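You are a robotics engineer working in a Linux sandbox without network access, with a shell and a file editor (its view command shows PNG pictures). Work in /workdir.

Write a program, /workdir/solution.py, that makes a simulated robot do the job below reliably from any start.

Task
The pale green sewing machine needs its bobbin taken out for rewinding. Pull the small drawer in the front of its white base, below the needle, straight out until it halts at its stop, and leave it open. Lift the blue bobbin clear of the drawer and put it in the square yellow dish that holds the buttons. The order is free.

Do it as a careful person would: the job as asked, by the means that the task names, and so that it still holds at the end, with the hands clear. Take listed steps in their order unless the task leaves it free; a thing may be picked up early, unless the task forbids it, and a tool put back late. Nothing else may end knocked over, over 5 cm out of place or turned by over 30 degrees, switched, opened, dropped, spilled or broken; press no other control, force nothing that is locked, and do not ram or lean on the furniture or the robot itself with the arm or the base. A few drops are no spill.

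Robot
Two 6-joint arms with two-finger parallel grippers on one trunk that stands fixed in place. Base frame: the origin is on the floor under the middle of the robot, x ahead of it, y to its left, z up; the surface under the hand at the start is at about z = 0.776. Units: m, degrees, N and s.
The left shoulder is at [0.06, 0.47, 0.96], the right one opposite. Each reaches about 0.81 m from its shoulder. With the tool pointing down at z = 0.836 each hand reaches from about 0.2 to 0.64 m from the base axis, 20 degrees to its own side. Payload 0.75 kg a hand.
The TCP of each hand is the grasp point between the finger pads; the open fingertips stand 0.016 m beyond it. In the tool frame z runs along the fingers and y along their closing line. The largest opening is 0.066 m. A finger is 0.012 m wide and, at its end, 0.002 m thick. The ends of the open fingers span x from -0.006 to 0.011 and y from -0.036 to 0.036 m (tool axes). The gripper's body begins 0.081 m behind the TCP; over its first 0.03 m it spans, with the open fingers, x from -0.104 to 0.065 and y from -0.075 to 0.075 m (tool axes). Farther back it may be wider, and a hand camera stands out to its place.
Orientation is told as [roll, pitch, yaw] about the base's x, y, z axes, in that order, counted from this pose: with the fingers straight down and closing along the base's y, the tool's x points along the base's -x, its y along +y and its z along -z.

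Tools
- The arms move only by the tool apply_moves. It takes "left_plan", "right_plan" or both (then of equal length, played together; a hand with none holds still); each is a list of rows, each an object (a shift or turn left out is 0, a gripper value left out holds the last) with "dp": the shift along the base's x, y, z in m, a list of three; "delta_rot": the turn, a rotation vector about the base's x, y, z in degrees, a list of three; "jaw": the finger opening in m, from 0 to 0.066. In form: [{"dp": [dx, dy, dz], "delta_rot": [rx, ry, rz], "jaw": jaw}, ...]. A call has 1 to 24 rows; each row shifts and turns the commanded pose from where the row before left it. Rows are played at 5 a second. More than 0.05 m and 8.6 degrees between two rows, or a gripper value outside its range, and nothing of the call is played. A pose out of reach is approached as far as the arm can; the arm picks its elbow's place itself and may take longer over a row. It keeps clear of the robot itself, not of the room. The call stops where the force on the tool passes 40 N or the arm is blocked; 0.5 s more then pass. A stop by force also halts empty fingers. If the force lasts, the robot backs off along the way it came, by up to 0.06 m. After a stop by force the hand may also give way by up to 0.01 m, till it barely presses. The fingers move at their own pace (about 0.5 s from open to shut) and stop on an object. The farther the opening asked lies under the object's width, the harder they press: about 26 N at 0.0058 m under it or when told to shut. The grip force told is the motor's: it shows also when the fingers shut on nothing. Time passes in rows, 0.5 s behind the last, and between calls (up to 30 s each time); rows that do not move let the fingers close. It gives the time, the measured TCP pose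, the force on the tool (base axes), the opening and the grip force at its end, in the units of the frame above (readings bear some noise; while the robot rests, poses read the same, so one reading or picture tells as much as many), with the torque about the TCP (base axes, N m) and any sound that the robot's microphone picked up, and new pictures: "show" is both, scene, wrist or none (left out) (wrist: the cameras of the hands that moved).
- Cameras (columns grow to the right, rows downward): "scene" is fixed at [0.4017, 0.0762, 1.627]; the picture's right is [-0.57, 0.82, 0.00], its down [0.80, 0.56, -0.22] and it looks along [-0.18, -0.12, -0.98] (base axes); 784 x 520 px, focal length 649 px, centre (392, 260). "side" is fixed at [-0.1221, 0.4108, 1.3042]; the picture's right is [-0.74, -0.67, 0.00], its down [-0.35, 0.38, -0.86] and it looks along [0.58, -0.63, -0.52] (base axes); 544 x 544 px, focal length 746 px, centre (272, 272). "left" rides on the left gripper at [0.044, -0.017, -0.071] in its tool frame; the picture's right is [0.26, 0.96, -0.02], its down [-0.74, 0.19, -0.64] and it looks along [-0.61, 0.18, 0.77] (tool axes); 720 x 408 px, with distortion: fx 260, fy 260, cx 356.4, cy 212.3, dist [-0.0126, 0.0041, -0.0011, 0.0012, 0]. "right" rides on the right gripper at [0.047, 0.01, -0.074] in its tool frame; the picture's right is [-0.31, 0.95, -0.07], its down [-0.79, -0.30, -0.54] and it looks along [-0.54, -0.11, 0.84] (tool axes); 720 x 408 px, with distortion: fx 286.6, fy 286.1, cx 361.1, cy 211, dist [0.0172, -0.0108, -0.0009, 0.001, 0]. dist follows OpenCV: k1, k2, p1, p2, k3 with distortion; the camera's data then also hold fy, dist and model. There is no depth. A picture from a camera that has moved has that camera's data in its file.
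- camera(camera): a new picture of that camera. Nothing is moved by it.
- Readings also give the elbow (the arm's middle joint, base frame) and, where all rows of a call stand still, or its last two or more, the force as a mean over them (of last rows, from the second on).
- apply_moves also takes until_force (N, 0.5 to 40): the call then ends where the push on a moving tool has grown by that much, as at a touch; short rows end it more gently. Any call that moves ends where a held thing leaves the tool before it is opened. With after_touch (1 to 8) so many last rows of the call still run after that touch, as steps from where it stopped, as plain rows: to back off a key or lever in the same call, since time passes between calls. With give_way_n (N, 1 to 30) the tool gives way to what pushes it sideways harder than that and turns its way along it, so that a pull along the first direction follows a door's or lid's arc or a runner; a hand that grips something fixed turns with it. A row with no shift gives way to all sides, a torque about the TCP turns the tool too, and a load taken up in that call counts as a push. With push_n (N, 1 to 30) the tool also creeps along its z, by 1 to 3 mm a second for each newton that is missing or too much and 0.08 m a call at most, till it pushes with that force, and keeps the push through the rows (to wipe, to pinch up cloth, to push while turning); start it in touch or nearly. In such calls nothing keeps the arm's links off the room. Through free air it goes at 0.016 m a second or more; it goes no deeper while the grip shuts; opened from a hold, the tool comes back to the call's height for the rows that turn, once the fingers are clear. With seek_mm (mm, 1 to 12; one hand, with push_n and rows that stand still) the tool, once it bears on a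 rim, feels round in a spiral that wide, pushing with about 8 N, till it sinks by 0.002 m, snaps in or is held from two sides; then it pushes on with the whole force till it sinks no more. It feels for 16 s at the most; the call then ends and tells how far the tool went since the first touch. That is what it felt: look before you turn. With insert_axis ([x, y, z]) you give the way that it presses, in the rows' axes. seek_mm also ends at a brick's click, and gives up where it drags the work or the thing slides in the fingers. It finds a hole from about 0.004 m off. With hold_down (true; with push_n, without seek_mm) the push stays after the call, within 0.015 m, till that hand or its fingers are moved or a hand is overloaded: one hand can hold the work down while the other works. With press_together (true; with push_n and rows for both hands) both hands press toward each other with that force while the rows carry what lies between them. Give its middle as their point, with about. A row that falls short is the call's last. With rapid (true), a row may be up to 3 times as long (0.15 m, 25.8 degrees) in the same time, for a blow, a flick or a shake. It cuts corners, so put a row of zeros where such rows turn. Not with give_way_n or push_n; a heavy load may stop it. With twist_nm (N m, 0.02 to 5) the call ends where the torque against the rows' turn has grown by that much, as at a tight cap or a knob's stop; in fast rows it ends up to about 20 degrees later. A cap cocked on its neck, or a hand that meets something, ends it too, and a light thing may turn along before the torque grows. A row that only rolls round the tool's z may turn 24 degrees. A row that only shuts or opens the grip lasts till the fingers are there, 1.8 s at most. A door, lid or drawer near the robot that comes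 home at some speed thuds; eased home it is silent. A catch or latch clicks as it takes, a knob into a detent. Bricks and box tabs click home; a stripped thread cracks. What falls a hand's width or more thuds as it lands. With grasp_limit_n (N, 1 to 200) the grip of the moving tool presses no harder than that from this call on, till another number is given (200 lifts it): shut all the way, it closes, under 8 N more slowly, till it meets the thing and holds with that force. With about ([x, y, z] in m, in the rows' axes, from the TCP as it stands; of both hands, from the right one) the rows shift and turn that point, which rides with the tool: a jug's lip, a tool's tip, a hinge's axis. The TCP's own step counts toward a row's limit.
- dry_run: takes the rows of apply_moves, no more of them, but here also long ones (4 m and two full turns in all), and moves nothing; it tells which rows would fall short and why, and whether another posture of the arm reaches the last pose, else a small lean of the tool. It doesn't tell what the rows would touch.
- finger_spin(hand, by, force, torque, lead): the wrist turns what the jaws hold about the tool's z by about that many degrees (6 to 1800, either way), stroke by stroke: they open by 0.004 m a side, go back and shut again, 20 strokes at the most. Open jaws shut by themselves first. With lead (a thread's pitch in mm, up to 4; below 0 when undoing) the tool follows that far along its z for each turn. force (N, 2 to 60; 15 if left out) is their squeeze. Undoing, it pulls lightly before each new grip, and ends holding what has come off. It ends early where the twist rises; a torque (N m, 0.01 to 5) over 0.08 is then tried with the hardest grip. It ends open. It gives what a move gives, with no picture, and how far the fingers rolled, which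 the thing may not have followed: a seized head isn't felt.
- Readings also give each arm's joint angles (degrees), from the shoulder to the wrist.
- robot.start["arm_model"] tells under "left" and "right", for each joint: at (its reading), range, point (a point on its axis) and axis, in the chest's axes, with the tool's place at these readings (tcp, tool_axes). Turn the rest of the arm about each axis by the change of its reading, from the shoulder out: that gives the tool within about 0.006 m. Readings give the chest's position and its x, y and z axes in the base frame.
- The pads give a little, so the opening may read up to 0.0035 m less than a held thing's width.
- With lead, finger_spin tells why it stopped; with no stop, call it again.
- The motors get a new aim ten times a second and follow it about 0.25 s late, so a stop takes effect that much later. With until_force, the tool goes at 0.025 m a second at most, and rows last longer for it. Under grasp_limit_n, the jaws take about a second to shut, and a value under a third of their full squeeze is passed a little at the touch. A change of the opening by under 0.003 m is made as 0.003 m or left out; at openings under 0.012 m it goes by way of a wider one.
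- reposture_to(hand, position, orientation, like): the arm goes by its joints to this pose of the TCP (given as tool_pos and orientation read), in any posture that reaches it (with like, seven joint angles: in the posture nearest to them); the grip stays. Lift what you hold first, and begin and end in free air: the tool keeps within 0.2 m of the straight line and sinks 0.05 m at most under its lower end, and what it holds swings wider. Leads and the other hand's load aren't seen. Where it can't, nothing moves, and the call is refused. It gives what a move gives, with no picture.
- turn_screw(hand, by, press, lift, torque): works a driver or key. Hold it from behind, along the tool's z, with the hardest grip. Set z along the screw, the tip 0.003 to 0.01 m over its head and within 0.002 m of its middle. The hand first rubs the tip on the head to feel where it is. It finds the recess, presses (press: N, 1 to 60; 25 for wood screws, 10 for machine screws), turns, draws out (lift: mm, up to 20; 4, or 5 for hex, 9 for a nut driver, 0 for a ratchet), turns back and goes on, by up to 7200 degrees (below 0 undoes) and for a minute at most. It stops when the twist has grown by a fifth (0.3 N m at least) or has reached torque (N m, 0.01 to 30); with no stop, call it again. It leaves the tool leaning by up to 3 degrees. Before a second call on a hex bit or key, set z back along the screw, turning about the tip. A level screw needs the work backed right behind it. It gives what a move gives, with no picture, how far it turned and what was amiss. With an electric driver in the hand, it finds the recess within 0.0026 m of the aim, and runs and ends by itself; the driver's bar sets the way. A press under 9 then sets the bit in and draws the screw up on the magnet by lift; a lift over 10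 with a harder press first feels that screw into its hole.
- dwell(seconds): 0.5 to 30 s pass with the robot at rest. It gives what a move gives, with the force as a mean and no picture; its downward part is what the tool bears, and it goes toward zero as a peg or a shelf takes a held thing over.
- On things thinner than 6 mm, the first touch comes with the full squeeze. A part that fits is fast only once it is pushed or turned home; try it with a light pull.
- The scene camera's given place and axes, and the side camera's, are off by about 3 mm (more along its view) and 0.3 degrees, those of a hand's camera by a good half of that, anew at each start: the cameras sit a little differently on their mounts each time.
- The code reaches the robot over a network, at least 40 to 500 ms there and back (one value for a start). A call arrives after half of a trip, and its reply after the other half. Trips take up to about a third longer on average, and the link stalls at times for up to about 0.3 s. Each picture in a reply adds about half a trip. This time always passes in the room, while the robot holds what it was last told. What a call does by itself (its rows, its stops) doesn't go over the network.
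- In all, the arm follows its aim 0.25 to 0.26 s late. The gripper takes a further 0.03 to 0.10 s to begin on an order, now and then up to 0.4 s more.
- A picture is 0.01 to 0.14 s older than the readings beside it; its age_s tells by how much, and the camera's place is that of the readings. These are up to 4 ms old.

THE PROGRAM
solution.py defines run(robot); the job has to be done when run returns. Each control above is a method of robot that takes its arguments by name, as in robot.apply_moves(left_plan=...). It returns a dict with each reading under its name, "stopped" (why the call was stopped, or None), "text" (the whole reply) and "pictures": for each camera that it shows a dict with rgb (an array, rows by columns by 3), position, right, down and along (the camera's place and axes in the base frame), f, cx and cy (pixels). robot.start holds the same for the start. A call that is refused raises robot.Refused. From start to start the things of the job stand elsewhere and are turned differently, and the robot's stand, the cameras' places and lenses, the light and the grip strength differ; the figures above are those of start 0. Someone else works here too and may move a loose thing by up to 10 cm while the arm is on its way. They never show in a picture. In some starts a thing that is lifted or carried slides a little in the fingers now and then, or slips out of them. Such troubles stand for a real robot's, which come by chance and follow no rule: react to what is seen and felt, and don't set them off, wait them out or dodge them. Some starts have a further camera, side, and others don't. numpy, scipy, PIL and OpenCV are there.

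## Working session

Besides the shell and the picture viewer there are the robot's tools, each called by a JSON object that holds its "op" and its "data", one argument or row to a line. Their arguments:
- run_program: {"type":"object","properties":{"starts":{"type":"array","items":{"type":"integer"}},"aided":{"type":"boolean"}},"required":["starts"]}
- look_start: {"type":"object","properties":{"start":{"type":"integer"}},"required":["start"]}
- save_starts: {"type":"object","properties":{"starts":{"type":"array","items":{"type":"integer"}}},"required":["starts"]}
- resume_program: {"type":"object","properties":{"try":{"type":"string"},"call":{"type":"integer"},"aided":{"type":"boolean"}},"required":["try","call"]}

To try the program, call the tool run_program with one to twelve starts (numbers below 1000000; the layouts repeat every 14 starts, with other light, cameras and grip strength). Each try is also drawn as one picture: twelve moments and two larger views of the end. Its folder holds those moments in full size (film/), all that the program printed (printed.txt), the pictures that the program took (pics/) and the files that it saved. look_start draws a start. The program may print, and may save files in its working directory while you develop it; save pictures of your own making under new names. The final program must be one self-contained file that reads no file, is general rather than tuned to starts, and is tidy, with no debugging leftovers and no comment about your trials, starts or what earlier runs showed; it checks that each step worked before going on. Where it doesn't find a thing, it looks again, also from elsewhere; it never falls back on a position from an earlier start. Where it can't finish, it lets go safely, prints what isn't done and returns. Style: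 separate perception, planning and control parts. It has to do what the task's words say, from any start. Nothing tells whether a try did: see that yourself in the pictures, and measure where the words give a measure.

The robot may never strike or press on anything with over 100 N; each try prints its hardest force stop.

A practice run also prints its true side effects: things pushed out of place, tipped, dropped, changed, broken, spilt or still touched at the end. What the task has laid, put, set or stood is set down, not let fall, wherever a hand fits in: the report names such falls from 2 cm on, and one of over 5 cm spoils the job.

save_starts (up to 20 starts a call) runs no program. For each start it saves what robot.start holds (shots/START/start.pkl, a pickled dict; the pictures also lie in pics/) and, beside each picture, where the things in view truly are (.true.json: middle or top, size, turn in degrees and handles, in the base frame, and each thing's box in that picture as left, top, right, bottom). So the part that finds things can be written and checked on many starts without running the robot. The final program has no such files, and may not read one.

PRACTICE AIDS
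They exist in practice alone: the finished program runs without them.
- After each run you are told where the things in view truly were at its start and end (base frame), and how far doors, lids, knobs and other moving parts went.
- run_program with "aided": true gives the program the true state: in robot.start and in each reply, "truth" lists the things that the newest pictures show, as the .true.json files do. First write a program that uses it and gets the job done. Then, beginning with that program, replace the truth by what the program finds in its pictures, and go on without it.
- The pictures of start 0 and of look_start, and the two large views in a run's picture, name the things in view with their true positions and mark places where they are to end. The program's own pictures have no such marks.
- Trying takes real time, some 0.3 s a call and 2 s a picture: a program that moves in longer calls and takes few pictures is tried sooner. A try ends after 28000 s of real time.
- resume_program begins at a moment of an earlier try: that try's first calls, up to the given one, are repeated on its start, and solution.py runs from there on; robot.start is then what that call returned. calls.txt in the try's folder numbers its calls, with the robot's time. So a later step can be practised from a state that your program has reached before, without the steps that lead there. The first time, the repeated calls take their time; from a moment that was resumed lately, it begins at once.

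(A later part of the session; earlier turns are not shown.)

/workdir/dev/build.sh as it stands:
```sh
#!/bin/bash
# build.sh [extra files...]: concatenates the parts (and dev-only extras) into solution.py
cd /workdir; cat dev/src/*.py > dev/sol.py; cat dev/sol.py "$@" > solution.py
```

```bash
cd /workdir/dev && cat src/80_job.py
```

```text
# --------------------------------------------------------------------------------------
# The job
# --------------------------------------------------------------------------------------

CLEAR_HEIGHT = 65 * MM
CARRY_HEIGHT = 40 * MM
STOP_TOLERANCE = 0.8 * MM
PINCH_FORCE = 7
SURE = 0.47
INTO_DRAWER = Sighting(grid(mm(-42, -25, -8), mm(-14, 14), mm(27)), 155 * MM, 25 * DEG)


def onto_table(place, distance, finger_height=70 * MM):
    points = place * [1, 1, 0] + UP * 8 * MM + circle(4) * 10 * MM
    return Sighting(points, distance, 42 * DEG, finger_height)


class Crew:
    """Both hands and the fixed cameras: which hand works, and what is found by looking."""

    def __init__(self, robot):
        self.robot = robot
        pictures = robot.start["pictures"]
        self.fixed_cameras = [name for name in ("scene", "side") if name in pictures]
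        self.arms = [Arm(robot, name) for name in ("left", "right")]
        self.mounts = [calibrate_mount(pictures[arm.name], arm.tool, arm.jaw) for arm in self.arms]
        self.first_views = [self.without_arms(pictures[name]) for name in self.fixed_cameras]
        self.machine = locate_machine(self.first_views)
        self.scene, self.hands, self.hand = None, [], None

    def park(self, arm, room=0.2):
        """Draws a hand back and swings it aside, out of the way of cameras and other hand."""
        side = np.sign(arm.kinematics.shoulder[1])
        end = BASE[int(side > 0), 1]
        edge = 0.25 if self.machine is None else side * (self.machine[1, 3] + end)
        place = np.array([0.29, side * np.clip(edge + room, 0.14, 0.8), 1.05])
        back = np.array([min(place[0] - arm.tool[0, 3], 0), 0, max(1.0 - arm.tool[2, 3], 0)])
        arm.urge(back, rows=3 + int(np.linalg.norm(back) / (20 * MM)))
        arm.reposture(pose(place, POINTING_DOWN))

    def dismiss(self):
        if self.hand:
            self.hand.rise(CLEAR_HEIGHT)
            self.park(self.hand.arm)
            self.hand = None

    def employ(self, hand):
        """Makes this the working hand; if it can see the drawer, it takes its bearings there."""
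        if hand is not self.hand:
            self.dismiss()
            self.hand = hand
            handle = grid(mm(-30) - self.scene.extension, mm(-20, 20), mm(30))
            front = Sighting(handle, 0.19, 25 * DEG)
            if hand.planner.viewpoint(hand.tool, front) is not None:
                self.look_at_drawer(front)

    def without_arms(self, picture, frame=np.eye(4)):
        """The picture as a view posed in a frame, with the arms left out."""
        view = View(picture, inverse(frame) @ camera_pose(picture))
        for hull in (hull for arm in self.arms for hull in arm.hulls()):
            view.mask_out(hull, camera_pose(picture))
        return view

    def fixed_views(self, frame=np.eye(4)):
        pictures = [take_picture(self.robot, name) for name in self.fixed_cameras]
        return [self.without_arms(picture, frame) for picture in pictures]

    def survey(self):
        """Finds the machine, with the arms moved aside in one way after another."""
        self.dismiss()
        views, self.first_views = self.first_views, []
        for attempt, room in enumerate((0.2, 0.0, 0.4, -0.25)):
            for arm, mount in zip(self.arms, self.mounts):
                self.park(arm, room)
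                if attempt:
                    views.append(arm.picture(arm.tool, mount))
            views += self.fixed_views()
            machine = locate_machine(views)
            if machine is not None:
                self.machine, self.scene = machine, Scene(machine)
                self.hands = [Hand(*parts, self.scene) for parts in zip(self.arms, self.mounts)]
                return
        raise NotFound("the sewing machine was not found")

    def look(self, sighting, earlier=()):
        """The view of a hand that can have this sighting, if possible the working one; or None."""
        busy = self.hand and self.hand.load
        for hand in [self.hand] if busy else sorted(self.hands, key=lambda h: h is not self.hand):
            if hand.planner.viewpoint(hand.tool, sighting) is not None:
                self.employ(hand)
                hand.travel(hand.planner.viewpoint(hand.tool, sighting, earlier), JAW_OPEN)
                return hand.picture()
        return None

    def look_at_drawer(self, sighting, earlier=()):
        """A view in which the hand has found the drawer."""
        eyes = list(earlier)
        for _ in range(3):
            view = self.look(sighting, eyes)
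            if view is None:
                break
            if self.hand.take_bearings(view, drawer_moved=True):
                return view
            self.hand.last_fix = None
            eyes.append(view.eye)
        self.scene = None
        raise Trouble("the drawer is not where it was expected")

    def look_at_table(self, sighting, earlier=()):
        """A view of a place on the table, or None; notes the dish if that shows in it."""
        view = self.look(sighting, earlier)
        if view:
            self.hand.take_bearings(view)
            self.scene.dish = find_dish(view, self.scene.dish) or self.scene.dish
        return view

    def sweep(self, start):
        """Views of the table before and beside the machine, beginning near a place."""
        places = np.vstack([grid(mm(-70), mm(-400, -250, -100, 100, 250), [0]), mm(90, 190, 0)])
        for place in sorted(places, key=lambda place: np.linalg.norm(place - start)):
            view = self.look_at_table(onto_table(place, 0.24, 95 * MM))
            if view:
                yield view

    def find_dish(self):
        """Looks for the dish from where the hand is, with the fixed cameras, and then all over."""
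        scene, known = self.scene, self.scene.dish
        scene.dish = (self.hand and find_dish(self.hand.picture(), known)
                      or surest(find_dish(view, known) for view in self.fixed_views(scene.frame)))
        views = self.sweep(self.hand.place if self.hand else mm(0, -200, 0))
        while scene.dish is None:
            if next(views, None) is None:
                raise NotFound("the dish was not found")

    def bobbin_in_tray(self):
        eyes = []
        for _ in range(3):
            view = self.look_at_drawer(INTO_DRAWER, eyes)
            bobbin = find_bobbin_near(view, self.scene, mm(-24, 0, 0), 24 * MM)
            if bobbin and bobbin.certainty > 0.52 - 0.08 * len(eyes):
                return bobbin
            eyes.append(view.eye)
        return None

    def bobbin_in_dish(self):
        eyes = []
        for _ in range(3):
            view = self.look_at_table(onto_table(self.scene.dish.middle, 0.16, 55 * MM), eyes)
            if view is None:
                break
            bobbin = find_bobbin_near(view, self.scene, self.scene.dish.middle, 60 * MM)
            if bobbin and bobbin.certainty > SURE and self.scene.in_dish(bobbin.middle):
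                return bobbin
            eyes.append(view.eye)
        return None

    def bobbin_at(self, place, earlier=()):
        """The bobbin, if a close look shows it near that place.

        Far from the drawer its thread has to show, since other bobbins may stand there.
        """
        eyes, far = list(earlier), box_distance(place, DRAWER_SPACE) > 100 * MM
        for _ in range(3 if far else 2):
            view = self.look_at_table(onto_table(place, 0.185), eyes)
            if view is None:
                break
            bobbin = find_bobbin_near(view, self.scene, place, 35 * MM, needs_thread=far)
            if bobbin and bobbin.certainty > SURE:
                return bobbin
            eyes.append(view.eye)
        return None

    def bobbin_among(self, views):
        """The first suspect in these views that turns out to be the bobbin, or None."""
        cleared = []
        for view in views:
            for suspect in suspect_bobbins(view, self.scene)[:3]:
                if all(np.linalg.norm(suspect.middle - place) > 25 * MM for place in cleared):
                    cleared.append(suspect.middle)
                    bobbin = self.bobbin_at(suspect.middle, [view.eye])
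                    if bobbin:
                        return bobbin
        return None

    def find_bobbin(self, last_place):
        """Looks for the bobbin where it was last, in the drawer, in the dish and then all over."""
        def nearby():
            return (self.bobbin_at(last_place)
                    or self.bobbin_among([self.hand.picture()] if self.hand else []))

        def from_afar():
            self.dismiss()
            return self.bobbin_among(self.fixed_views(self.scene.frame))

        def all_over():
            return self.bobbin_among(self.sweep(last_place))

        likeliest = (self.bobbin_in_tray if self.scene.in_tray(last_place) else
                     self.bobbin_in_dish if self.scene.in_dish(last_place) else nearby)
        for search in dict.fromkeys([likeliest, nearby, from_afar, self.bobbin_in_dish,
                                     self.bobbin_in_tray, all_over]):
            bobbin = search()
            if bobbin:
                return bobbin
        raise NotFound("the bobbin was not found")


class Job:
    """The steps of the task, each checked and, where it went wrong, taken again."""

    MOST_STEPS = 60
    MOST_SETBACKS = 18
    MOST_RIGHTINGS = 4

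    def __init__(self, robot):
        self.crew = Crew(robot)
        self.stop = None
        self.pulls = []
        self.bobbin_place = drawn(TRAY_INSIDE, DRAWER_TRAVEL).mean(0)
        self.drags = self.rightings = 0
        self.grip_lift = 0.0
        self.bobbin_placed = self.finished = False

    def perform(self):
        setbacks = 0
        for _ in range(self.MOST_STEPS):
            try:
                self.next_step()()
            except Trouble as trouble:
                print(f"Setback: {trouble}")
                setbacks += trouble.weight
                self.attempt(self.recover)
            if self.finished or setbacks >= self.MOST_SETBACKS:
                break

    def next_step(self):
        crew = self.crew
        if crew.scene is None:
            return self.survey
        if self.stop is None:
            return self.open_drawer
        if crew.scene.dish is None:
            return crew.find_dish
        if crew.hand and crew.hand.load:
            return self.deliver_bobbin
        return self.finish if self.bobbin_placed else self.fetch_bobbin

    @staticmethod
    def attempt(step):
        try:
            step()
        except Trouble as trouble:
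            print(f"Setback: {trouble}")

    def recover(self):
        """Stops pushing and, unless the bobbin is still held, lets go and backs away."""
        hand = self.crew.hand
        if hand is None:
            return
        hand.arm.slacken()
        if hand.load and hand.arm.jaw < BOBBIN_HEIGHT - 4 * MM:
            hand.load, self.bobbin_place = None, hand.place
        if not hand.load:
            hand.arm.open_by(7 * MM)
        hand.rise(CARRY_HEIGHT if hand.load else CLEAR_HEIGHT)
        hand.arm.reposture(hand.arm.tool)

    def wind_up(self):
        """Sets down what is still held, takes the hand away and tells what isn't done."""
        hand = self.crew.hand
        if hand and hand.load:
            below = hand.scene.relief(hand.place + grid(*[np.arange(-20, 21) * MM] * 2, [0])).max()
            self.attempt(lambda: hand.touch_down(raised(hand.tool, below - hand.tip_height)))
            self.attempt(self.let_go)
        self.attempt(self.crew.dismiss)
        if self.stop is None:
            print("Not done: the drawer is not open to its stop.")
        if not self.bobbin_placed:
            print("Not done: the bobbin is not in the dish.")
        if self.finished:
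            print("Done: the drawer is open to its stop and the bobbin lies in the dish.")

    def survey(self):
        crew = self.crew
        crew.survey()
        crew.scene.dish = surest(map(find_dish, crew.fixed_views(crew.scene.frame)))
        crew.scene.extension = self.pulls[-1] if self.pulls else 0.0

    def check_drawer(self, tolerance):
        if self.crew.scene.extension < self.stop - tolerance:
            self.stop, self.pulls = None, []
            raise Trouble("the drawer has slid back from its stop")

    def finish(self):
        self.crew.look_at_drawer(INTO_DRAWER)
        self.check_drawer(STOP_TOLERANCE)
        self.finished = True

    # ---- the drawer

    def drawer_hand(self):
        """The hand best placed for the handle and, after it, for the bobbin."""
        scene = self.crew.scene
        opened = Scene(scene.frame, DRAWER_TRAVEL, scene.dish)
        typical = Bobbin(drawn(TRAY_INSIDE, DRAWER_TRAVEL).mean(0) * [1, 1, 0] + UP * 21 * MM, UP)

        def merit(hand):
            planner = Planner(hand.arm.kinematics, hand.bearing, hand.mount, opened)
            by_legs, by_bar = (hand.planner.handle_grip(way).merit for way in (False, True))
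            return (max(by_legs, by_bar - 20)
                    + max(planner.bobbin_grip(typical, hand.tool).merit, -30))

        return max(self.crew.hands, key=merit)

    def open_drawer(self):
        crew = self.crew
        crew.employ(self.drawer_hand())
        hand = crew.hand
        short_pulls = sum(reached < DRAWER_TRAVEL - 4 * MM for reached in self.pulls)
        grips = [hand.planner.handle_grip(by_its_bar=(short_pulls + n) % 2) for n in (0, 1)]
        grip = next((grip for grip in grips if grip.tool is not None), None)
        if grip is None:
            raise Trouble("the handle is out of reach")
        self.take_handle(grip)
        self.pulls.append(crew.scene.extension)
        try:
            halted = self.pull_handle()
        except Stopped:
            halted = True
            self.recover()
        crew.look_at_drawer(INTO_DRAWER)
        reached = self.pulls[-1] = crew.scene.extension
        stays_there = halted and sum(abs(reached - other) < MM for other in self.pulls) >= 3
        if reached < DRAWER_TRAVEL - (10 * MM if stays_there else STOP_TOLERANCE):
            raise Trouble("the drawer is short of its stop")
        self.stop = min(reached, DRAWER_TRAVEL)

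    def take_handle(self, grip):
        hand = self.crew.hand
        hand.travel(shifted(grip.tool, mm(-20, 0, 45)), grip.jaw)
        for offset in (mm(-8, 0, 18), mm(0, 0, 0)):
            if not hand.take_bearings(hand.picture()):
                self.crew.look_at_drawer(INTO_DRAWER)
                raise Trouble("the handle was lost from sight")
            hand.settle(shifted(grip.tool, offset))
        if abs(hand.arm.shut() - grip.width + MM) > 3.5 * MM:
            raise Trouble("the fingers missed the handle")

    def pull_handle(self):
        """Pulls the drawer out and lets go of it; True if it was felt to halt."""
        hand, scene = self.crew.hand, self.crew.scene
        stop = shifted(hand.tool, OUTWARD * (DRAWER_TRAVEL - scene.extension))
        free_run = max(hand.miss(stop)[0] - 4 * MM, 2 * MM)
        hand.go(shifted(hand.tool, OUTWARD * free_run), 5 * MM, free=False)
        halted = hand.feel_along(OUTWARD * 1.6 * MM, stop, 24)
        scene.extension = DRAWER_TRAVEL - max(hand.miss(stop)[0], 0)
        hand.arm.slacken()
        hand.arm.open_by(12 * MM)
        hand.go(shifted(hand.tool, mm(-6, 0, 25)), free=False)
        hand.rise(CLEAR_HEIGHT)
        return halted

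    # ---- the bobbin

    def fetch_bobbin(self):
        crew = self.crew
        bobbin = crew.find_bobbin(self.bobbin_place)
        self.bobbin_place = bobbin.middle
        if crew.scene.in_dish(bobbin.middle):
            self.bobbin_placed = bobbin.upright or self.rightings == self.MOST_RIGHTINGS
            self.rightings += 1
            if self.bobbin_placed:
                return
        if crew.scene.in_tray(bobbin.middle):
            self.check_drawer(6 * MM)
        crew.employ(max(crew.hands, key=lambda hand: 3 * (hand is crew.hand)
                        + hand.planner.bobbin_grip(bobbin, hand.tool).merit))
        grip = crew.hand.planner.bobbin_grip(bobbin, crew.hand.tool)
        if grip.tool is None:
            raise Trouble("the bobbin is out of reach")
        if grip.width:
            grip.tool = raised(grip.tool, self.grip_lift)
            self.enclose(grip, bobbin)
            self.pick_up(grip, bobbin)
        else:
            self.rake_out(grip, bobbin)

    def aim(self, grip, bobbin, aimed_before):
        """Moves grip and bobbin to where the hand now sees the latter; False if it can't."""
        hand, scene = self.crew.hand, self.crew.scene
        view = hand.picture()
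        steady = scene.in_tray(bobbin.middle) and hand.take_bearings(view)
        close = steady or aimed_before
        seen = find_bobbin_near(view, scene, bobbin.middle, (6 if close else 20) * MM,
                                leeway=(2 if steady else 8) * MM)
        if seen and seen.upright == bobbin.upright:
            trust = ramp(seen.certainty, 0.25, 0.55) if close else 1
            shift = trust * (seen.middle - bobbin.middle)
            grip.tool, bobbin.middle = shifted(grip.tool, shift), bobbin.middle + shift
            return True
        return steady

    def approach(self, grip, bobbin, heights):
        """Comes down by these heights over the grip, aiming anew between them."""
        hand = self.crew.hand
        hand.travel(raised(grip.tool, heights[0]), grip.jaw)
        aimed = []
        for height in heights[1:]:
            aimed.append(self.aim(grip, bobbin, any(aimed)))
            if aimed[-2:] == [False, False]:
                raise Trouble("the bobbin was lost from sight")
            hand.settle(raised(grip.tool, height), 0.9 * MM)

    def rake_out(self, rake, bobbin):
        hand = self.crew.hand
        shift = hand.planner.way_out(bobbin)
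        self.approach(rake, bobbin, mm(65, 56, 55))
        hand.arm.shut(PINCH_FORCE)
        hand.settle(raised(rake.tool, 15 * MM))
        hand.touch_down(rake.tool)
        hand.go(shifted(hand.tool, shift - UP * 4 * MM), 2 * MM, free=False)
        self.let_go()

    def enclose(self, grip, bobbin):
        """Lowers the open fingers to both sides of the bobbin."""
        hand = self.crew.hand
        self.approach(grip, bobbin, mm(45, 24, 12, 11))
        if not self.crew.scene.in_tray(bobbin.middle):
            # Away from the drawer the height is found by touch, and the fingers kept just above it.
            hand.touch_down(grip.tool)
            hand.bearing.fix(raised(hand.tool, -hand.miss(grip.tool)[2] - 1.2 * MM), hand.arm.tool)
            self.aim(grip, bobbin, True)
            hand.settle(raised(grip.tool, 7 * MM))
        hand.descend(grip.tool)

    def pick_up(self, grip, bobbin):
        """Lifts the enclosed bobbin; if only its top can be held, draws it to a better place."""
        hand, scene = self.crew.hand, self.crew.scene
        excess = hand.arm.shut(PINCH_FORCE) - grip.width
        if not -3.5 * MM < excess < 2.2 * MM:
            # Too wide, the fingers have a wall too; too narrow, they passed over the bobbin.
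            self.grip_lift = np.clip(self.grip_lift + np.sign(excess) * 1.5 * MM, -3 * MM, 3 * MM)
            raise Trouble("the fingers missed the bobbin")
        shallow = bite(hand.tool[None], bobbin, grip.width)[0] < 5.5 * MM
        if shallow and scene.in_tray(bobbin.middle) and self.drags < 2:
            self.drags += 1
            self.tug(hand.planner.seat(grip, bobbin) + UP * 3 * MM)
            self.let_go()
            return
        self.drags, self.grip_lift = 0, 0.0
        hand.arm.shut()
        load = Bobbin(apply(inverse(hand.tool), bobbin.middle) * [1, 0, 1],
                      bobbin.axis @ hand.tool[:3, :3])
        clear_of_base = OUTWARD * max(BOBBIN_RADIUS + 6 * MM - box_distance(bobbin.middle, BASE), 0)
        lift = UP * (CARRY_HEIGHT - scene.floor(bobbin.middle))
        lifted = shifted(hand.tool, clear_of_base + lift)
        self.tug(clear_of_base + UP * 14 * MM)
        hand.load = load
        hand.settle(lifted, 2.5 * MM)

    def tug(self, shift):
        """Moves the gripped bobbin a short way, unless it won't come along."""
        hand = self.crew.hand
        start, length = hand.tool, np.linalg.norm(shift)
        for share in np.linspace(0, 1, 2 + int(np.linalg.norm(shift[:2]) / (8 * MM)))[1:]:
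            goal = shifted(start, share * shift)
            hand.go(goal, 4 * MM, free=False)
            if hand.miss(goal) @ shift / length < -5 * MM - 3 * MM * shift[2] / length:
                raise Trouble("the fingers hold something that is stuck")

    def let_go(self):
        hand = self.crew.hand
        hand.arm.slacken()
        hand.load, self.bobbin_place = None, hand.place
        hand.arm.open_by(7 * MM)
        hand.rise(CLEAR_HEIGHT - 15 * MM)

    def carry_over(self, spots):
        """Brings the bobbin over the first spot in reach, else over a stopover on the table.

        Gives the pose that sets it down there.
        """
        hand = self.crew.hand
        for place in [*spots, *hand.planner.stopovers()]:
            release = hand.planner.release_pose(hand.tool, hand.load, place)
            if release is not None:
                hand.travel(raised(release, CARRY_HEIGHT - place[2]))
                if hand.arm.jaw < BOBBIN_HEIGHT - 4 * MM:
                    raise Trouble("the bobbin is no longer held")
                return release
        raise Trouble("there is nowhere to set the bobbin down")

    def deliver_bobbin(self):
        """Sets the bobbin into the dish, or where the other hand can take it on from."""
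        crew = self.crew
        spot = crew.scene.dish.free_spot
        self.carry_over([spot])
        crew.find_dish()
        shift = crew.scene.dish.free_spot - spot
        if np.linalg.norm(shift) < 20 * MM:
            crew.hand.touch_down(self.carry_over([spot + 0.6 * shift, spot]))
            self.let_go()


def run(robot):
    job = Job(robot)
    try:
        job.perform()
    finally:
        job.wind_up()
```

```bash
cd /workdir && dev/build.sh && cmp solution.py dev/sol.py && awk 'length>100' solution.py | wc -l; grep -nE "open\(|pickle|imwrite|np\.save|truth|import |print\(" solution.py; python -m pyflakes solution.py 2>&1 | head; python -c "import solution"; cp solution.py dev/final_candidate1.py
```

```text
0
8:import itertools
9:from dataclasses import dataclass
11:import cv2
12:import numpy as np
13:from scipy.spatial.transform import Rotation
1894:                print(f"Setback: {trouble}")
1917:            print(f"Setback: {trouble}")
1941:            print("Not done: the drawer is not open to its stop.")
1943:            print("Not done: the bobbin is not in the dish.")
1945:            print("Done: the drawer is open to its stop and the bobbin lies in the dish.")
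python3.13: No module named pyflakes
```

{"op": "run_program", "data": {
  "starts": [308,309,310,311,312,313,314]
}}

```text
start 308: the program ran to its end; ended at 259 s after 108 calls; force stops 0; side effects: none; picture: runs/024_start308/film.png
truly, at the start (base frame, m): sewing machine bobbin drawer middle [0.47, 0.084, 0.795], slid to 0.0 (shut 0.0, open 0.055); button saucer top [0.369, -0.096, 0.779], turned 180.0 degrees; sewing button middle [0.344, -0.069, 0.782], turned 180.0 degrees; sewing machine start button middle [0.489, -0.16, 0.876], slid to -0.0 (shut 0.0, open 0.003); sewing button middle [0.344, -0.119, 0.782], turned 180.0 degrees; sewing machine bobbin winder middle [0.559, -0.175, 1.053], slid to 0.0 (shut 0.0, open 0.02); button saucer middle [0.369, -0.096, 0.786], turned 180.0 degrees; sewing button middle [0.395, -0.072, 0.782], turned 180.0 degrees; sewing machine needle bar middle [0.541, 0.084, 0.893], slid to -0.0 (shut 0.0, open 0.012); sewing button middle [0.394, -0.122, 0.782], turned 180.0 degrees; sewing machine power switch middle [0.482, -0.215, 0.872], turned to -0.0 degrees (shut 0.0, open 36.0); sewing machine presser foot middle [0.562, 0.127, 0.892], slid to 0.0 (shut 0.0, open 0.012); sewing machine middle [0.547, -0.04, 0.918], turned -90.0 degrees; sewing machine hand wheel middle [0.553, -0.259, 0.986], turned to 0.0 degrees (shut 0.0, open 360.0); denim patch middle [0.436, 0.322, 0.777], its own corners [[0.515, 0.258, 0.778], [0.498, 0.395, 0.777], [0.361, 0.383, 0.777], [0.378, 0.247, 0.778]], 100% lying open; thread spool middle [0.393, -0.351, 0.791], turned 90.0 degrees
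truly, at the end (base frame, m): sewing machine bobbin drawer middle [0.415, 0.084, 0.795], slid to 0.0549 (shut 0.0, open 0.055); fitted bobbin middle [0.369, -0.096, 0.786], turned -38.0 degrees; button saucer top [0.37, -0.097, 0.779], turned 180.0 degrees; thread spool middle [0.393, -0.351, 0.791], turned 90.0 degrees; empty bobbin middle [0.413, -0.411, 0.781], turned 90.0 degrees; denim patch middle [0.436, 0.322, 0.777], its own corners [[0.515, 0.258, 0.778], [0.498, 0.395, 0.777], [0.361, 0.383, 0.777], [0.378, 0.247, 0.778]], 100% lying open; sewing machine hand wheel middle [0.553, -0.259, 0.986], turned to -0.0 degrees (shut 0.0, open 360.0); sewing machine power switch middle [0.482, -0.215, 0.872], turned to -0.0 degrees (shut 0.0, open 36.0); water distiller start button middle [0.42, -0.776, 0.879], slid to -0.0 (shut 0.0, open 0.003); sewing machine bobbin winder middle [0.559, -0.175, 1.053], slid to 0.0 (shut 0.0, open 0.02); sewing machine presser foot middle [0.562, 0.127, 0.892], slid to 0.0 (shut 0.0, open 0.012); sewing machine start button middle [0.489, -0.16, 0.876], slid to -0.0 (shut 0.0, open 0.003); sewing button middle [0.345, -0.121, 0.782], turned 180.0 degrees; sewing button middle [0.394, -0.123, 0.782], turned 180.0 degrees
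truly, parts that move: sewing machine bobbin drawer slides from 0 (shut) to 55 (open) mm: 0 at the start, 0 to 55 on the way, 54.9 at the end; sewing machine start button slides from 0 (shut) to 3 (open) mm: -0 at the start, -0 to -0 on the way, -0 at the end; sewing machine bobbin winder slides from 0 (shut) to 20 (open) mm: 0 at the start, 0 to 0 on the way, 0 at the end; sewing machine needle bar slides from 0 (shut) to 12 (open) mm: -0 at the start, -0 to -0 on the way, -0 at the end; sewing machine power switch turns from 0 (shut) to 36 (open) degrees: -0 at the start, -0 to -0 on the way, -0 at the end; sewing machine presser foot slides from 0 (shut) to 12 (open) mm: 0 at the start, 0 to 0 on the way, 0 at the end; sewing machine hand wheel turns from 0 (shut) to 360 (open) degrees: 0 at the start, 0 to 0 on the way, -0 at the end; water distiller start button slides from 0 (shut) to 3 (open) mm: -0 at the start, -0 to -0 on the way, -0 at the end
Done: the drawer is open to its stop and the bobbin lies in the dish.

start 309: the program ran to its end; ended at 260 s after 101 calls; force stops 0; side effects: none; picture: runs/024_start309/film.png
truly, at the start (base frame, m): sewing machine bobbin drawer middle [0.49, -0.12, 0.807], slid to 0.0 (shut 0.0, open 0.055); button saucer top [0.354, -0.427, 0.791], turned 2.0 degrees; sewing machine bobbin winder middle [0.548, -0.389, 1.064], slid to 0.0 (shut 0.0, open 0.02); denim patch middle [0.485, 0.119, 0.788], its own corners [[0.555, 0.047, 0.79], [0.555, 0.185, 0.789], [0.418, 0.189, 0.789], [0.418, 0.052, 0.79]], 100% lying open; sewing machine start button middle [0.48, -0.366, 0.887], slid to -0.0 (shut 0.0, open 0.003); sewing machine power switch middle [0.467, -0.419, 0.884], turned to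 -0.0 degrees (shut 0.0, open 36.0); sewing machine needle bar middle [0.561, -0.129, 0.904], slid to -0.0 (shut 0.0, open 0.012); sewing machine presser foot middle [0.586, -0.089, 0.904], slid to 0.0 (shut 0.0, open 0.012); sewing machine hand wheel middle [0.532, -0.471, 0.997], turned to 0.0 degrees (shut 0.0, open 360.0); sewing button middle [0.328, -0.401, 0.793], turned 2.0 degrees; sewing button middle [0.379, -0.402, 0.793], turned 2.0 degrees; button saucer middle [0.354, -0.427, 0.798], turned 2.0 degrees; sewing button middle [0.328, -0.452, 0.793], turned 2.0 degrees; sewing button middle [0.38, -0.453, 0.793], turned 2.0 degrees; sewing machine middle [0.552, -0.253, 0.929], turned -97.0 degrees; thread spool middle [0.362, -0.543, 0.809], turned 83.0 degrees
truly, at the end (base frame, m): sewing machine bobbin drawer middle [0.436, -0.114, 0.807], slid to 0.055 (shut 0.0, open 0.055); fitted bobbin middle [0.356, -0.432, 0.797], turned -90.0 degrees; button saucer top [0.355, -0.43, 0.791], turned 2.0 degrees; empty bobbin middle [0.376, -0.605, 0.793], turned 83.0 degrees; thread spool middle [0.362, -0.543, 0.809], turned 83.0 degrees; sewing machine hand wheel middle [0.532, -0.471, 0.997], turned to 0.0 degrees (shut 0.0, open 360.0); denim patch middle [0.485, 0.119, 0.788], its own corners [[0.555, 0.047, 0.79], [0.555, 0.185, 0.789], [0.418, 0.189, 0.789], [0.418, 0.052, 0.79]], 100% lying open; sewing button middle [0.329, -0.454, 0.793], turned 2.0 degrees; sewing button middle [0.381, -0.455, 0.793], turned 2.0 degrees; sewing machine power switch middle [0.467, -0.419, 0.884], turned to -0.0 degrees (shut 0.0, open 36.0); button saucer middle [0.355, -0.43, 0.798], turned 2.0 degrees; water distiller start button middle [0.339, -0.969, 0.89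], slid to -0.0 (shut 0.0, open 0.003); sewing button middle [0.329, -0.403, 0.793], turned 2.0 degrees; sewing button middle [0.38, -0.404, 0.793], turned 2.0 degrees; sewing machine bobbin winder middle [0.548, -0.389, 1.064], slid to 0.0 (shut 0.0, open 0.02); sewing machine start button middle [0.48, -0.366, 0.887], slid to -0.0 (shut 0.0, open 0.003)
truly, parts that move: sewing machine bobbin drawer slides from 0 (shut) to 55 (open) mm: 0 at the start, 0 to 55 on the way, 55 at the end; sewing machine bobbin winder slides from 0 (shut) to 20 (open) mm: 0 at the start, 0 to 0 on the way, 0 at the end; sewing machine start button slides from 0 (shut) to 3 (open) mm: -0 at the start, -0 to -0 on the way, -0 at the end; sewing machine power switch turns from 0 (shut) to 36 (open) degrees: -0 at the start, -0 to -0 on the way, -0 at the end; sewing machine needle bar slides from 0 (shut) to 12 (open) mm: -0 at the start, -0 to -0 on the way, -0 at the end; sewing machine presser foot slides from 0 (shut) to 12 (open) mm: 0 at the start, 0 to 0 on the way, 0 at the end; sewing machine hand wheel turns from 0 (shut) to 360 (open) degrees: 0 at the start, 0 to 0 on the way, 0 at the end; odd socks drawer slides from 0 (shut) to 302 (open) mm: 0 at the start, 0 to 0 on the way, 0 at the end
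Done: the drawer is open to its stop and the bobbin lies in the dish.

start 310: the program ran to its end; ended at 160 s after 72 calls; force stops 0; side effects: none; picture: runs/024_start310/film.png
truly, at the start (base frame, m): sewing machine bobbin drawer middle [0.449, 0.162, 0.81], slid to 0.0 (shut 0.0, open 0.055); fitted bobbin middle [0.455, 0.16, 0.811], turned -26.0 degrees; button saucer top [0.336, 0.06, 0.793], turned -6.0 degrees; sewing machine start button middle [0.488, -0.081, 0.89], slid to -0.0 (shut 0.0, open 0.003); sewing machine power switch middle [0.485, -0.136, 0.886], turned to -0.0 degrees (shut 0.0, open 36.0); sewing machine bobbin winder middle [0.559, -0.089, 1.067], slid to 0.0 (shut 0.0, open 0.02); sewing machine middle [0.536, 0.044, 0.932], turned -85.0 degrees; sewing button middle [0.357, 0.031, 0.796], turned -6.0 degrees; sewing machine hand wheel middle [0.559, -0.174, 1.0], turned to 0.0 degrees (shut 0.0, open 360.0); sewing button middle [0.307, 0.039, 0.796], turned -6.0 degrees; button saucer middle [0.336, 0.06, 0.8], turned -6.0 degrees; sewing button middle [0.363, 0.08, 0.796], turned -6.0 degrees; sewing button middle [0.314, 0.088, 0.796], turned -6.0 degrees; thread spool middle [0.408, -0.278, 0.812], turned 95.0 degrees; denim patch middle [0.396, 0.396, 0.791], its own corners [[0.48, 0.339, 0.793], [0.452, 0.474, 0.792], [0.317, 0.451, 0.792], [0.344, 0.316, 0.792]], 100% lying open; sewing machine needle bar middle [0.52, 0.168, 0.907], slid to -0.0 (shut 0.0, open 0.012)
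truly, at the end (base frame, m): sewing machine bobbin drawer middle [0.394, 0.157, 0.81], slid to 0.055 (shut 0.0, open 0.055); fitted bobbin middle [0.335, 0.062, 0.8], turned 33.0 degrees; button saucer top [0.335, 0.06, 0.793], turned -6.0 degrees; denim patch middle [0.396, 0.396, 0.791], its own corners [[0.48, 0.339, 0.793], [0.452, 0.474, 0.792], [0.317, 0.451, 0.792], [0.344, 0.316, 0.792]], 100% lying open; thread spool middle [0.408, -0.278, 0.812], turned 95.0 degrees; empty bobbin middle [0.433, -0.336, 0.796], turned 95.0 degrees; handkerchief middle [0.41, 0.608, 0.79], its own corners [[0.511, 0.505, 0.792], [0.514, 0.703, 0.791], [0.315, 0.706, 0.792], [0.313, 0.509, 0.792]], 100% lying open; sewing machine hand wheel middle [0.559, -0.174, 1.0], turned to -0.0 degrees (shut 0.0, open 360.0); sewing machine power switch middle [0.485, -0.136, 0.887], turned to -0.0 degrees (shut 0.0, open 36.0); sewing machine presser foot middle [0.537, 0.212, 0.907], slid to 0.0 (shut 0.0, open 0.012); sewing machine needle bar middle [0.52, 0.168, 0.907], slid to -0.0 (shut 0.0, open 0.012); sewing machine start button middle [0.488, -0.081, 0.89], slid to -0.0 (shut 0.0, open 0.003); sewing machine bobbin winder middle [0.559, -0.089, 1.067], slid to 0.0 (shut 0.0, open 0.02); sewing button middle [0.313, 0.088, 0.796], turned -6.0 degrees; sewing button middle [0.362, 0.08, 0.796], turned -6.0 degrees
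truly, parts that move: sewing machine bobbin drawer slides from 0 (shut) to 55 (open) mm: 0 at the start, 0 to 55 on the way, 55 at the end; sewing machine start button slides from 0 (shut) to 3 (open) mm: -0 at the start, -0 to -0 on the way, -0 at the end; sewing machine power switch turns from 0 (shut) to 36 (open) degrees: -0 at the start, -0 to -0 on the way, -0 at the end; sewing machine bobbin winder slides from 0 (shut) to 20 (open) mm: 0 at the start, 0 to 0 on the way, 0 at the end; sewing machine hand wheel turns from 0 (shut) to 360 (open) degrees: 0 at the start, 0 to 0 on the way, -0 at the end; sewing machine needle bar slides from 0 (shut) to 12 (open) mm: -0 at the start, -0 to -0 on the way, -0 at the end; sewing machine presser foot slides from 0 (shut) to 12 (open) mm: 0 at the start, 0 to 0 on the way, 0 at the end
Done: the drawer is open to its stop and the bobbin lies in the dish.

start 311: the program ran to its end; ended at 284 s after 106 calls; force stops 0; side effects: none; picture: runs/024_start311/film.png
truly, at the start (base frame, m): sewing machine bobbin drawer middle [0.549, 0.527, 0.807], slid to 0.0 (shut 0.0, open 0.055); fitted bobbin middle [0.568, 0.535, 0.808], turned 158.0 degrees; button saucer top [0.455, 0.433, 0.79], turned -2.0 degrees; empty bobbin middle [0.464, 0.036, 0.793], turned 87.0 degrees; thread spool middle [0.447, 0.097, 0.801], turned 166.0 degrees; sewing button middle [0.431, 0.46, 0.793], turned -2.0 degrees; sewing button middle [0.429, 0.41, 0.793], turned -2.0 degrees; button saucer middle [0.455, 0.433, 0.797], turned -2.0 degrees; sewing button middle [0.48, 0.456, 0.793], turned -2.0 degrees; sewing button middle [0.479, 0.406, 0.793], turned -2.0 degrees; sewing machine power switch middle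 [0.544, 0.227, 0.884], turned to -0.0 degrees (shut 0.0, open 36.0); sewing machine start button middle [0.554, 0.282, 0.887], slid to -0.0 (shut 0.0, open 0.003); sewing machine hand wheel middle [0.612, 0.179, 0.997], turned to 0.0 degrees (shut 0.0, open 360.0); sewing machine needle bar middle [0.62, 0.523, 0.904], slid to -0.0 (shut 0.0, open 0.012); sewing machine middle [0.619, 0.398, 0.929], turned -93.0 degrees; sewing machine presser foot middle [0.643, 0.564, 0.904], slid to 0.0 (shut 0.0, open 0.012)
truly, at the end (base frame, m): sewing machine bobbin drawer middle [0.494, 0.53, 0.807], slid to 0.0549 (shut 0.0, open 0.055); fitted bobbin middle [0.455, 0.431, 0.797], turned 164.0 degrees; button saucer top [0.456, 0.436, 0.79], turned -2.0 degrees; empty bobbin middle [0.464, 0.036, 0.793], turned 87.0 degrees; distilled water jug middle [0.497, -0.394, 0.941], turned 107.0 degrees; denim patch middle [0.529, 0.766, 0.789], its own corners [[0.604, 0.698, 0.79], [0.595, 0.836, 0.789], [0.458, 0.831, 0.789], [0.467, 0.695, 0.79]], 100% lying open; thread spool middle [0.447, 0.097, 0.801], turned 166.0 degrees; handkerchief middle [0.572, 0.974, 0.788], its own corners [[0.658, 0.859, 0.79], [0.688, 1.054, 0.788], [0.492, 1.084, 0.79], [0.462, 0.89, 0.79]], 100% lying open; sewing button middle [0.433, 0.462, 0.793], turned -2.0 degrees
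truly, parts that move: sewing machine bobbin drawer slides from 0 (shut) to 55 (open) mm: 0 at the start, 0 to 55 on the way, 54.9 at the end; sewing machine power switch turns from 0 (shut) to 36 (open) degrees: -0 at the start, -0 to -0 on the way, -0 at the end; sewing machine start button slides from 0 (shut) to 3 (open) mm: -0 at the start, -0 to -0 on the way, -0 at the end; sewing machine hand wheel turns from 0 (shut) to 360 (open) degrees: 0 at the start, 0 to 0 on the way, 0 at the end; sewing machine needle bar slides from 0 (shut) to 12 (open) mm: -0 at the start, -0 to -0 on the way, -0 at the end; sewing machine presser foot slides from 0 (shut) to 12 (open) mm: 0 at the start, 0 to 0 on the way, 0 at the end; sewing machine bobbin winder slides from 0 (shut) to 20 (open) mm: 0 at the start, 0 to 0 on the way, 0 at the end
Done: the drawer is open to its stop and the bobbin lies in the dish.

start 312: the program ran to its end; ended at 220 s after 90 calls; force stops 6, the hardest at 40 N; side effects: none; picture: runs/024_start312/film.png
truly, at the start (base frame, m): sewing machine bobbin drawer middle [0.471, 0.005, 0.801], slid to 0.0 (shut 0.0, open 0.055); fitted bobbin middle [0.47, 0.009, 0.802], turned 177.0 degrees; button saucer top [0.338, -0.102, 0.785], turned -57.0 degrees; sewing machine start button middle [0.464, -0.241, 0.881], slid to -0.0 (shut 0.0, open 0.003); sewing machine bobbin winder middle [0.532, -0.263, 1.059], slid to 0.0 (shut 0.0, open 0.02); sewing machine power switch middle [0.451, -0.295, 0.878], turned to -0.0 degrees (shut 0.0, open 36.0); sewing machine hand wheel middle [0.516, -0.346, 0.991], turned to 0.0 degrees (shut 0.0, open 360.0); sewing machine middle [0.534, -0.127, 0.923], turned -96.0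 degrees; sewing button middle [0.329, -0.138, 0.788], turned -57.0 degrees; sewing button middle [0.372, -0.11, 0.788], turned -57.0 degrees; button saucer middle [0.338, -0.102, 0.792], turned -57.0 degrees; sewing button middle [0.303, -0.093, 0.788], turned -57.0 degrees; sewing button middle [0.346, -0.066, 0.788], turned -57.0 degrees; sewing machine needle bar middle [0.541, -0.003, 0.898], slid to -0.0 (shut 0.0, open 0.012); sewing machine presser foot middle [0.566, 0.037, 0.898], slid to 0.0 (shut 0.0, open 0.012); thread spool middle [0.348, -0.42, 0.803], turned 84.0 degrees
truly, at the end (base frame, m): sewing machine bobbin drawer middle [0.416, 0.01, 0.801], slid to 0.055 (shut 0.0, open 0.055); fitted bobbin middle [0.34, -0.105, 0.791], turned 104.0 degrees; button saucer top [0.338, -0.102, 0.785], turned -57.0 degrees; thread spool middle [0.348, -0.42, 0.803], turned 84.0 degrees; empty bobbin middle [0.362, -0.482, 0.787], turned 84.0 degrees; sewing machine hand wheel middle [0.516, -0.346, 0.991], turned to 0.0 degrees (shut 0.0, open 360.0); denim patch middle [0.462, 0.244, 0.783], its own corners [[0.533, 0.173, 0.784], [0.532, 0.311, 0.783], [0.394, 0.313, 0.783], [0.396, 0.176, 0.784]], 100% lying open; sewing machine power switch middle [0.451, -0.295, 0.878], turned to -0.0 degrees (shut 0.0, open 36.0); sewing machine bobbin winder middle [0.532, -0.263, 1.059], slid to 0.0 (shut 0.0, open 0.02); water distiller start button middle [0.33, -0.845, 0.884], slid to -0.0 (shut 0.0, open 0.003); sewing machine start button middle [0.464, -0.241, 0.881], slid to -0.0 (shut 0.0, open 0.003); handkerchief middle [0.515, 0.45, 0.782], its own corners [[0.595, 0.331, 0.784], [0.634, 0.524, 0.782], [0.44, 0.564, 0.784], [0.401, 0.371, 0.784]], 100%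 lying open; sewing machine presser foot middle [0.566, 0.037, 0.898], slid to 0.0 (shut 0.0, open 0.012); sewing machine needle bar middle [0.541, -0.003, 0.898], slid to -0.0 (shut 0.0, open 0.012); distilled water jug middle [0.376, -0.913, 0.927], turned 104.0 degrees; sewing button middle [0.346, -0.066, 0.788], turned -57.0 degrees
truly, parts that move: sewing machine bobbin drawer slides from 0 (shut) to 55 (open) mm: 0 at the start, 0 to 55 on the way, 55 at the end; sewing machine start button slides from 0 (shut) to 3 (open) mm: -0 at the start, -0 to -0 on the way, -0 at the end; sewing machine bobbin winder slides from 0 (shut) to 20 (open) mm: 0 at the start, 0 to 0 on the way, 0 at the end; sewing machine power switch turns from 0 (shut) to 36 (open) degrees: -0 at the start, -0 to -0 on the way, -0 at the end; sewing machine hand wheel turns from 0 (shut) to 360 (open) degrees: 0 at the start, 0 to 0 on the way, 0 at the end; sewing machine needle bar slides from 0 (shut) to 12 (open) mm: -0 at the start, -0 to -0 on the way, -0 at the end; sewing machine presser foot slides from 0 (shut) to 12 (open) mm: 0 at the start, 0 to 0 on the way, 0 at the end; water distiller start button slides from 0 (shut) to 3 (open) mm: -0 at the start, -0 to -0 on the way, -0 at the end
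Setback: stopped in row 5 (left hand): the force on the tool passed its limit at 40 N (the readings are from after the stop); the commanded pose is now the measured one
Setback: stopped in row 6 (left hand): the force on the tool passed its limit at 40 N (the readings are from after the stop); the commanded pose is now the measured one
Setback: stopped in row 4 (left hand): the force on the tool passed its limit at 40 N (the readings are from after the stop); the commanded pose is now the measured one
Setback: stopped in row 11 (left hand): the force on the tool passed its limit at 40 N (the readings are from after the stop); the commanded pose is now the measured one
Setback: stopped in row 5 (left hand): the force on the tool passed its limit at 40 N (the readings are from after the stop); the commanded pose is now the measured one
Setback: stopped in row 4 (left hand): the force on the tool passed its limit at 40 N (the readings are from after the stop); the commanded pose is now the measured one
Done: the drawer is open to its stop and the bobbin lies in the dish.

start 313: the program ran to its end; ended at 757 s after 271 calls; force stops 0; side effects: none; picture: runs/024_start313/film.png
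truly, at the start (base frame, m): sewing machine bobbin drawer middle [0.472, 0.058, 0.792], slid to 0.0 (shut 0.0, open 0.055); fitted bobbin middle [0.481, 0.071, 0.793], turned 6.0 degrees; button saucer top [0.35, -0.195, 0.776], turned 163.0 degrees; sewing machine presser foot middle [0.568, 0.092, 0.889], slid to 0.0 (shut 0.0, open 0.012); sewing machine needle bar middle [0.543, 0.052, 0.889], slid to -0.0 (shut 0.0, open 0.012); denim patch middle [0.459, 0.297, 0.774], its own corners [[0.532, 0.227, 0.775], [0.527, 0.365, 0.774], [0.39, 0.365, 0.774], [0.395, 0.228, 0.775]], 100% lying open; sewing machine bobbin winder middle [0.539, -0.208, 1.05], slid to 0.0 (shut 0.0, open 0.02); sewing machine start button middle [0.471, -0.188, 0.872], slid to -0.0 (shut 0.0, open 0.003); sewing button middle [0.333, -0.161, 0.779], turned 163.0 degrees; sewing machine power switch middle [0.459, -0.242, 0.869], turned to -0.0 degrees (shut 0.0, open 36.0); sewing button middle [0.318, -0.211, 0.779], turned 163.0 degrees; button saucer middle [0.35, -0.195, 0.783], turned 163.0 degrees; sewing button middle [0.384, -0.179, 0.779], turned 163.0 degrees; sewing machine hand wheel middle [0.525, -0.291, 0.982], turned to 0.0 degrees (shut 0.0, open 360.0); sewing machine middle [0.538, -0.073, 0.914], turned -95.0 degrees; sewing button middle [0.367, -0.229, 0.779], turned 163.0 degrees
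truly, at the end (base frame, m): sewing machine bobbin drawer middle [0.418, 0.063, 0.792], slid to 0.055 (shut 0.0, open 0.055); fitted bobbin middle [0.351, -0.194, 0.782], turned -83.0 degrees; button saucer top [0.351, -0.194, 0.776], turned 163.0 degrees; thread spool middle [0.358, -0.369, 0.794], turned 85.0 degrees; empty bobbin middle [0.373, -0.43, 0.778], turned 85.0 degrees; sewing machine hand wheel middle [0.525, -0.291, 0.982], turned to 0.0 degrees (shut 0.0, open 360.0); denim patch middle [0.459, 0.297, 0.774], its own corners [[0.532, 0.227, 0.775], [0.527, 0.365, 0.774], [0.39, 0.365, 0.774], [0.395, 0.228, 0.775]], 100% lying open; sewing machine power switch middle [0.459, -0.242, 0.869], turned to -0.0 degrees (shut 0.0, open 36.0); sewing machine bobbin winder middle [0.539, -0.208, 1.05], slid to 0.0 (shut 0.0, open 0.02); water distiller start button middle [0.349, -0.795, 0.875], slid to -0.0 (shut 0.0, open 0.003); sewing button middle [0.369, -0.228, 0.779], turned 163.0 degrees; sewing button middle [0.319, -0.21, 0.779], turned 163.0 degrees; sewing machine start button middle [0.471, -0.188, 0.872], slid to -0.0 (shut 0.0, open 0.003); handkerchief middle [0.508, 0.504, 0.773], its own corners [[0.59, 0.386, 0.775], [0.626, 0.581, 0.773], [0.431, 0.617, 0.775], [0.395, 0.423, 0.775]], 100% lying open; button saucer middle [0.351, -0.194, 0.783], turned 163.0 degrees; sewing machine presser foot middle [0.568, 0.092, 0.889], slid to 0.0 (shut 0.0, open 0.012)
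truly, parts that move: sewing machine bobbin drawer slides from 0 (shut) to 55 (open) mm: 0 at the start, 0 to 55 on the way, 55 at the end; sewing machine presser foot slides from 0 (shut) to 12 (open) mm: 0 at the start, 0 to 0 on the way, 0 at the end; sewing machine needle bar slides from 0 (shut) to 12 (open) mm: -0 at the start, -0 to -0 on the way, -0 at the end; sewing machine bobbin winder slides from 0 (shut) to 20 (open) mm: 0 at the start, 0 to 0 on the way, 0 at the end; sewing machine start button slides from 0 (shut) to 3 (open) mm: -0 at the start, -0 to -0 on the way, -0 at the end; sewing machine power switch turns from 0 (shut) to 36 (open) degrees: -0 at the start, -0 to -0 on the way, -0 at the end; sewing machine hand wheel turns from 0 (shut) to 360 (open) degrees: 0 at the start, 0 to 0 on the way, 0 at the end; water distiller start button slides from 0 (shut) to 3 (open) mm: -0 at the start, -0 to -0 on the way, -0 at the end
Setback: the fingers missed the bobbin
Setback: the drawer has slid back from its stop
Done: the drawer is open to its stop and the bobbin lies in the dish.

start 314: the program ran to its end; ended at 347 s after 159 calls; force stops 1, the hardest at 40 N; side effects: none; picture: runs/024_start314/film.png
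truly, at the start (base frame, m): sewing machine bobbin drawer middle [0.578, 0.012, 0.796], slid to 0.0 (shut 0.0, open 0.055); button saucer top [0.458, -0.209, 0.779], turned -79.0 degrees; sewing button middle [0.431, -0.189, 0.782], turned -79.0 degrees; sewing button middle [0.437, -0.238, 0.782], turned -79.0 degrees; button saucer middle [0.458, -0.209, 0.786], turned -79.0 degrees; sewing button middle [0.478, -0.181, 0.782], turned -79.0 degrees; sewing button middle [0.485, -0.229, 0.782], turned -79.0 degrees; sewing machine start button middle [0.598, -0.232, 0.876], slid to -0.0 (shut 0.0, open 0.003); sewing machine power switch middle [0.591, -0.287, 0.873], turned to -0.0 degrees (shut 0.0, open 36.0); sewing machine middle [0.655, -0.112, 0.918], turned -90.0 degrees; sewing machine hand wheel middle [0.662, -0.331, 0.986], turned to 0.0 degrees (shut 0.0, open 360.0); thread spool middle [0.503, -0.423, 0.797], turned 90.0 degrees; denim patch middle [0.543, 0.249, 0.778], its own corners [[0.622, 0.186, 0.779], [0.605, 0.323, 0.778], [0.468, 0.31, 0.778], [0.485, 0.174, 0.779]], 100% lying open; sewing machine needle bar middle [0.649, 0.013, 0.893], slid to -0.0 (shut 0.0, open 0.012); sewing machine presser foot middle [0.67, 0.055, 0.893], slid to 0.0 (shut 0.0, open 0.012); empty bobbin middle [0.523, -0.483, 0.782], turned 90.0 degrees
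truly, at the end (base frame, m): sewing machine bobbin drawer middle [0.523, 0.012, 0.796], slid to 0.055 (shut 0.0, open 0.055); fitted bobbin middle [0.46, -0.207, 0.786], turned 160.0 degrees; button saucer top [0.46, -0.209, 0.779], turned -79.0 degrees; thread spool middle [0.503, -0.423, 0.797], turned 90.0 degrees; empty bobbin middle [0.523, -0.483, 0.782], turned 90.0 degrees; denim patch middle [0.543, 0.249, 0.778], its own corners [[0.622, 0.186, 0.779], [0.605, 0.323, 0.778], [0.468, 0.31, 0.778], [0.485, 0.174, 0.779]], 100% lying open; sewing button middle [0.439, -0.237, 0.782], turned -79.0 degrees; sewing machine power switch middle [0.591, -0.287, 0.873], turned to -0.0 degrees (shut 0.0, open 36.0); handkerchief middle [0.573, 0.46, 0.777], its own corners [[0.666, 0.35, 0.778], [0.684, 0.547, 0.777], [0.486, 0.565, 0.778], [0.468, 0.369, 0.779]], 100% lying open; sewing button middle [0.487, -0.228, 0.782], turned -79.0 degrees; button saucer middle [0.46, -0.209, 0.786], turned -79.0 degrees; sewing button middle [0.432, -0.188, 0.782], turned -79.0 degrees
truly, parts that move: sewing machine bobbin drawer slides from 0 (shut) to 55 (open) mm: 0 at the start, 0 to 55 on the way, 55 at the end; sewing machine start button slides from 0 (shut) to 3 (open) mm: -0 at the start, -0 to -0 on the way, -0 at the end; sewing machine power switch turns from 0 (shut) to 36 (open) degrees: -0 at the start, -0 to -0 on the way, -0 at the end; sewing machine hand wheel turns from 0 (shut) to 360 (open) degrees: 0 at the start, 0 to 0 on the way, 0 at the end; sewing machine needle bar slides from 0 (shut) to 12 (open) mm: -0 at the start, -0 to -0 on the way, -0 at the end; sewing machine presser foot slides from 0 (shut) to 12 (open) mm: 0 at the start, 0 to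 0 on the way, 0 at the end; water distiller start button slides from 0 (shut) to 3 (open) mm: -0 at the start, -0 to -0 on the way, -0 at the end; purple buttons drawer slides from 0 (shut) to 115 (open) mm: 0 at the start, 0 to 0 on the way, 0 at the end
Setback: the drawer has slid back from its stop
Setback: the drawer is short of its stop
Done: the drawer is open to its stop and the bobbin lies in the dish.
```

```bash
cd /workdir/runs/024_start312 && ls . pics | head -80 && cut -c1-260 calls.txt
```

```text
.:
calls.txt
film
film.png
pics
printed.txt
solution.py

pics:
000_left.json
000_left.png
000_right.json
000_right.png
000_scene.json
000_scene.png
000_side.json
000_side.png
006_scene.json
006_scene.png
007_side.json
007_side.png
008_scene.json
008_scene.png
009_side.json
009_side.png
013_left.json
013_left.png
016_left.json
016_left.png
021_left.json
021_left.png
042_left.json
042_left.png
045_left.json
045_left.png
053_left.json
053_left.png
057_left.json
057_left.png
061_left.json
061_left.png
095_left.json
095_left.png
110_left.json
110_left.png
113_left.json
113_left.png
1 2.2 s apply_moves
2 3.8 s reposture_to
3 5.8 s apply_moves
4 8.0 s reposture_to
5 8.3 s camera
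6 8.7 s camera
7 10.0 s camera
8 10.3 s camera
9 23.0 s apply_moves
10 24.6 s apply_moves
11 24.9 s camera
12 31.1 s apply_moves
13 31.4 s camera
14 34.7 s apply_moves
15 36.9 s apply_moves
16 39.1 s apply_moves
17 39.4 s camera
18 42.4 s apply_moves
19 44.6 s apply_moves
20 46.9 s apply_moves
21 48.6 s apply_moves
22 52.8 s apply_moves
23 54.0 s apply_moves
24 55.2 s apply_moves
25 56.4 s apply_moves
26 57.6 s apply_moves
27 58.8 s apply_moves
28 60.5 s apply_moves
29 62.0 s apply_moves
30 65.0 s apply_moves
31 68.0 s apply_moves
32 73.0 s apply_moves
33 73.3 s camera
34 76.4 s apply_moves
35 76.6 s camera
36 89.0 s apply_moves
37 94.6 s apply_moves
38 100.2 s apply_moves
39 105.0 s apply_moves
40 105.3 s camera
41 108.4 s apply_moves
42 110.6 s apply_moves
43 110.9 s camera
44 113.8 s apply_moves
45 116.0 s apply_moves
46 116.3 s camera
47 119.2 s apply_moves
48 120.8 s apply_moves
49 122.3 s apply_moves
50 123.9 s apply_moves
51 126.2 s apply_moves
52 127.7 s apply_moves
53 130.5 s apply_moves
54 132.9 s apply_moves
55 138.2 s apply_moves
56 140.0 s apply_moves
57 141.5 s apply_moves
58 142.6 s reposture_to
59 145.4 s apply_moves
60 147.5 s apply_moves
61 153.9 s apply_moves
62 156.7 s apply_moves
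63 158.3 s apply_moves
64 159.4 s reposture_to
65 161.8 s apply_moves
66 163.4 s apply_moves
67 164.4 s reposture_to
68 166.7 s apply_moves
69 168.3 s apply_moves
70 169.3 s reposture_to
71 175.8 s apply_moves
72 178.8 s apply_moves
73 179.1 s camera
74 182.8 s apply_moves
75 186.2 s apply_moves
76 187.4 s apply_moves
77 188.6 s apply_moves
78 189.8 s apply_moves
79 190.9 s apply_moves
80 192.1 s apply_moves
81 193.7 s apply_moves
82 195.3 s apply_moves
83 196.9 s apply_moves
84 200.3 s apply_moves
85 205.8 s apply_moves
86 206.1 s camera
87 213.7 s apply_moves
88 213.9 s camera
89 217.9 s apply_moves
90 220.3 s reposture_to
```

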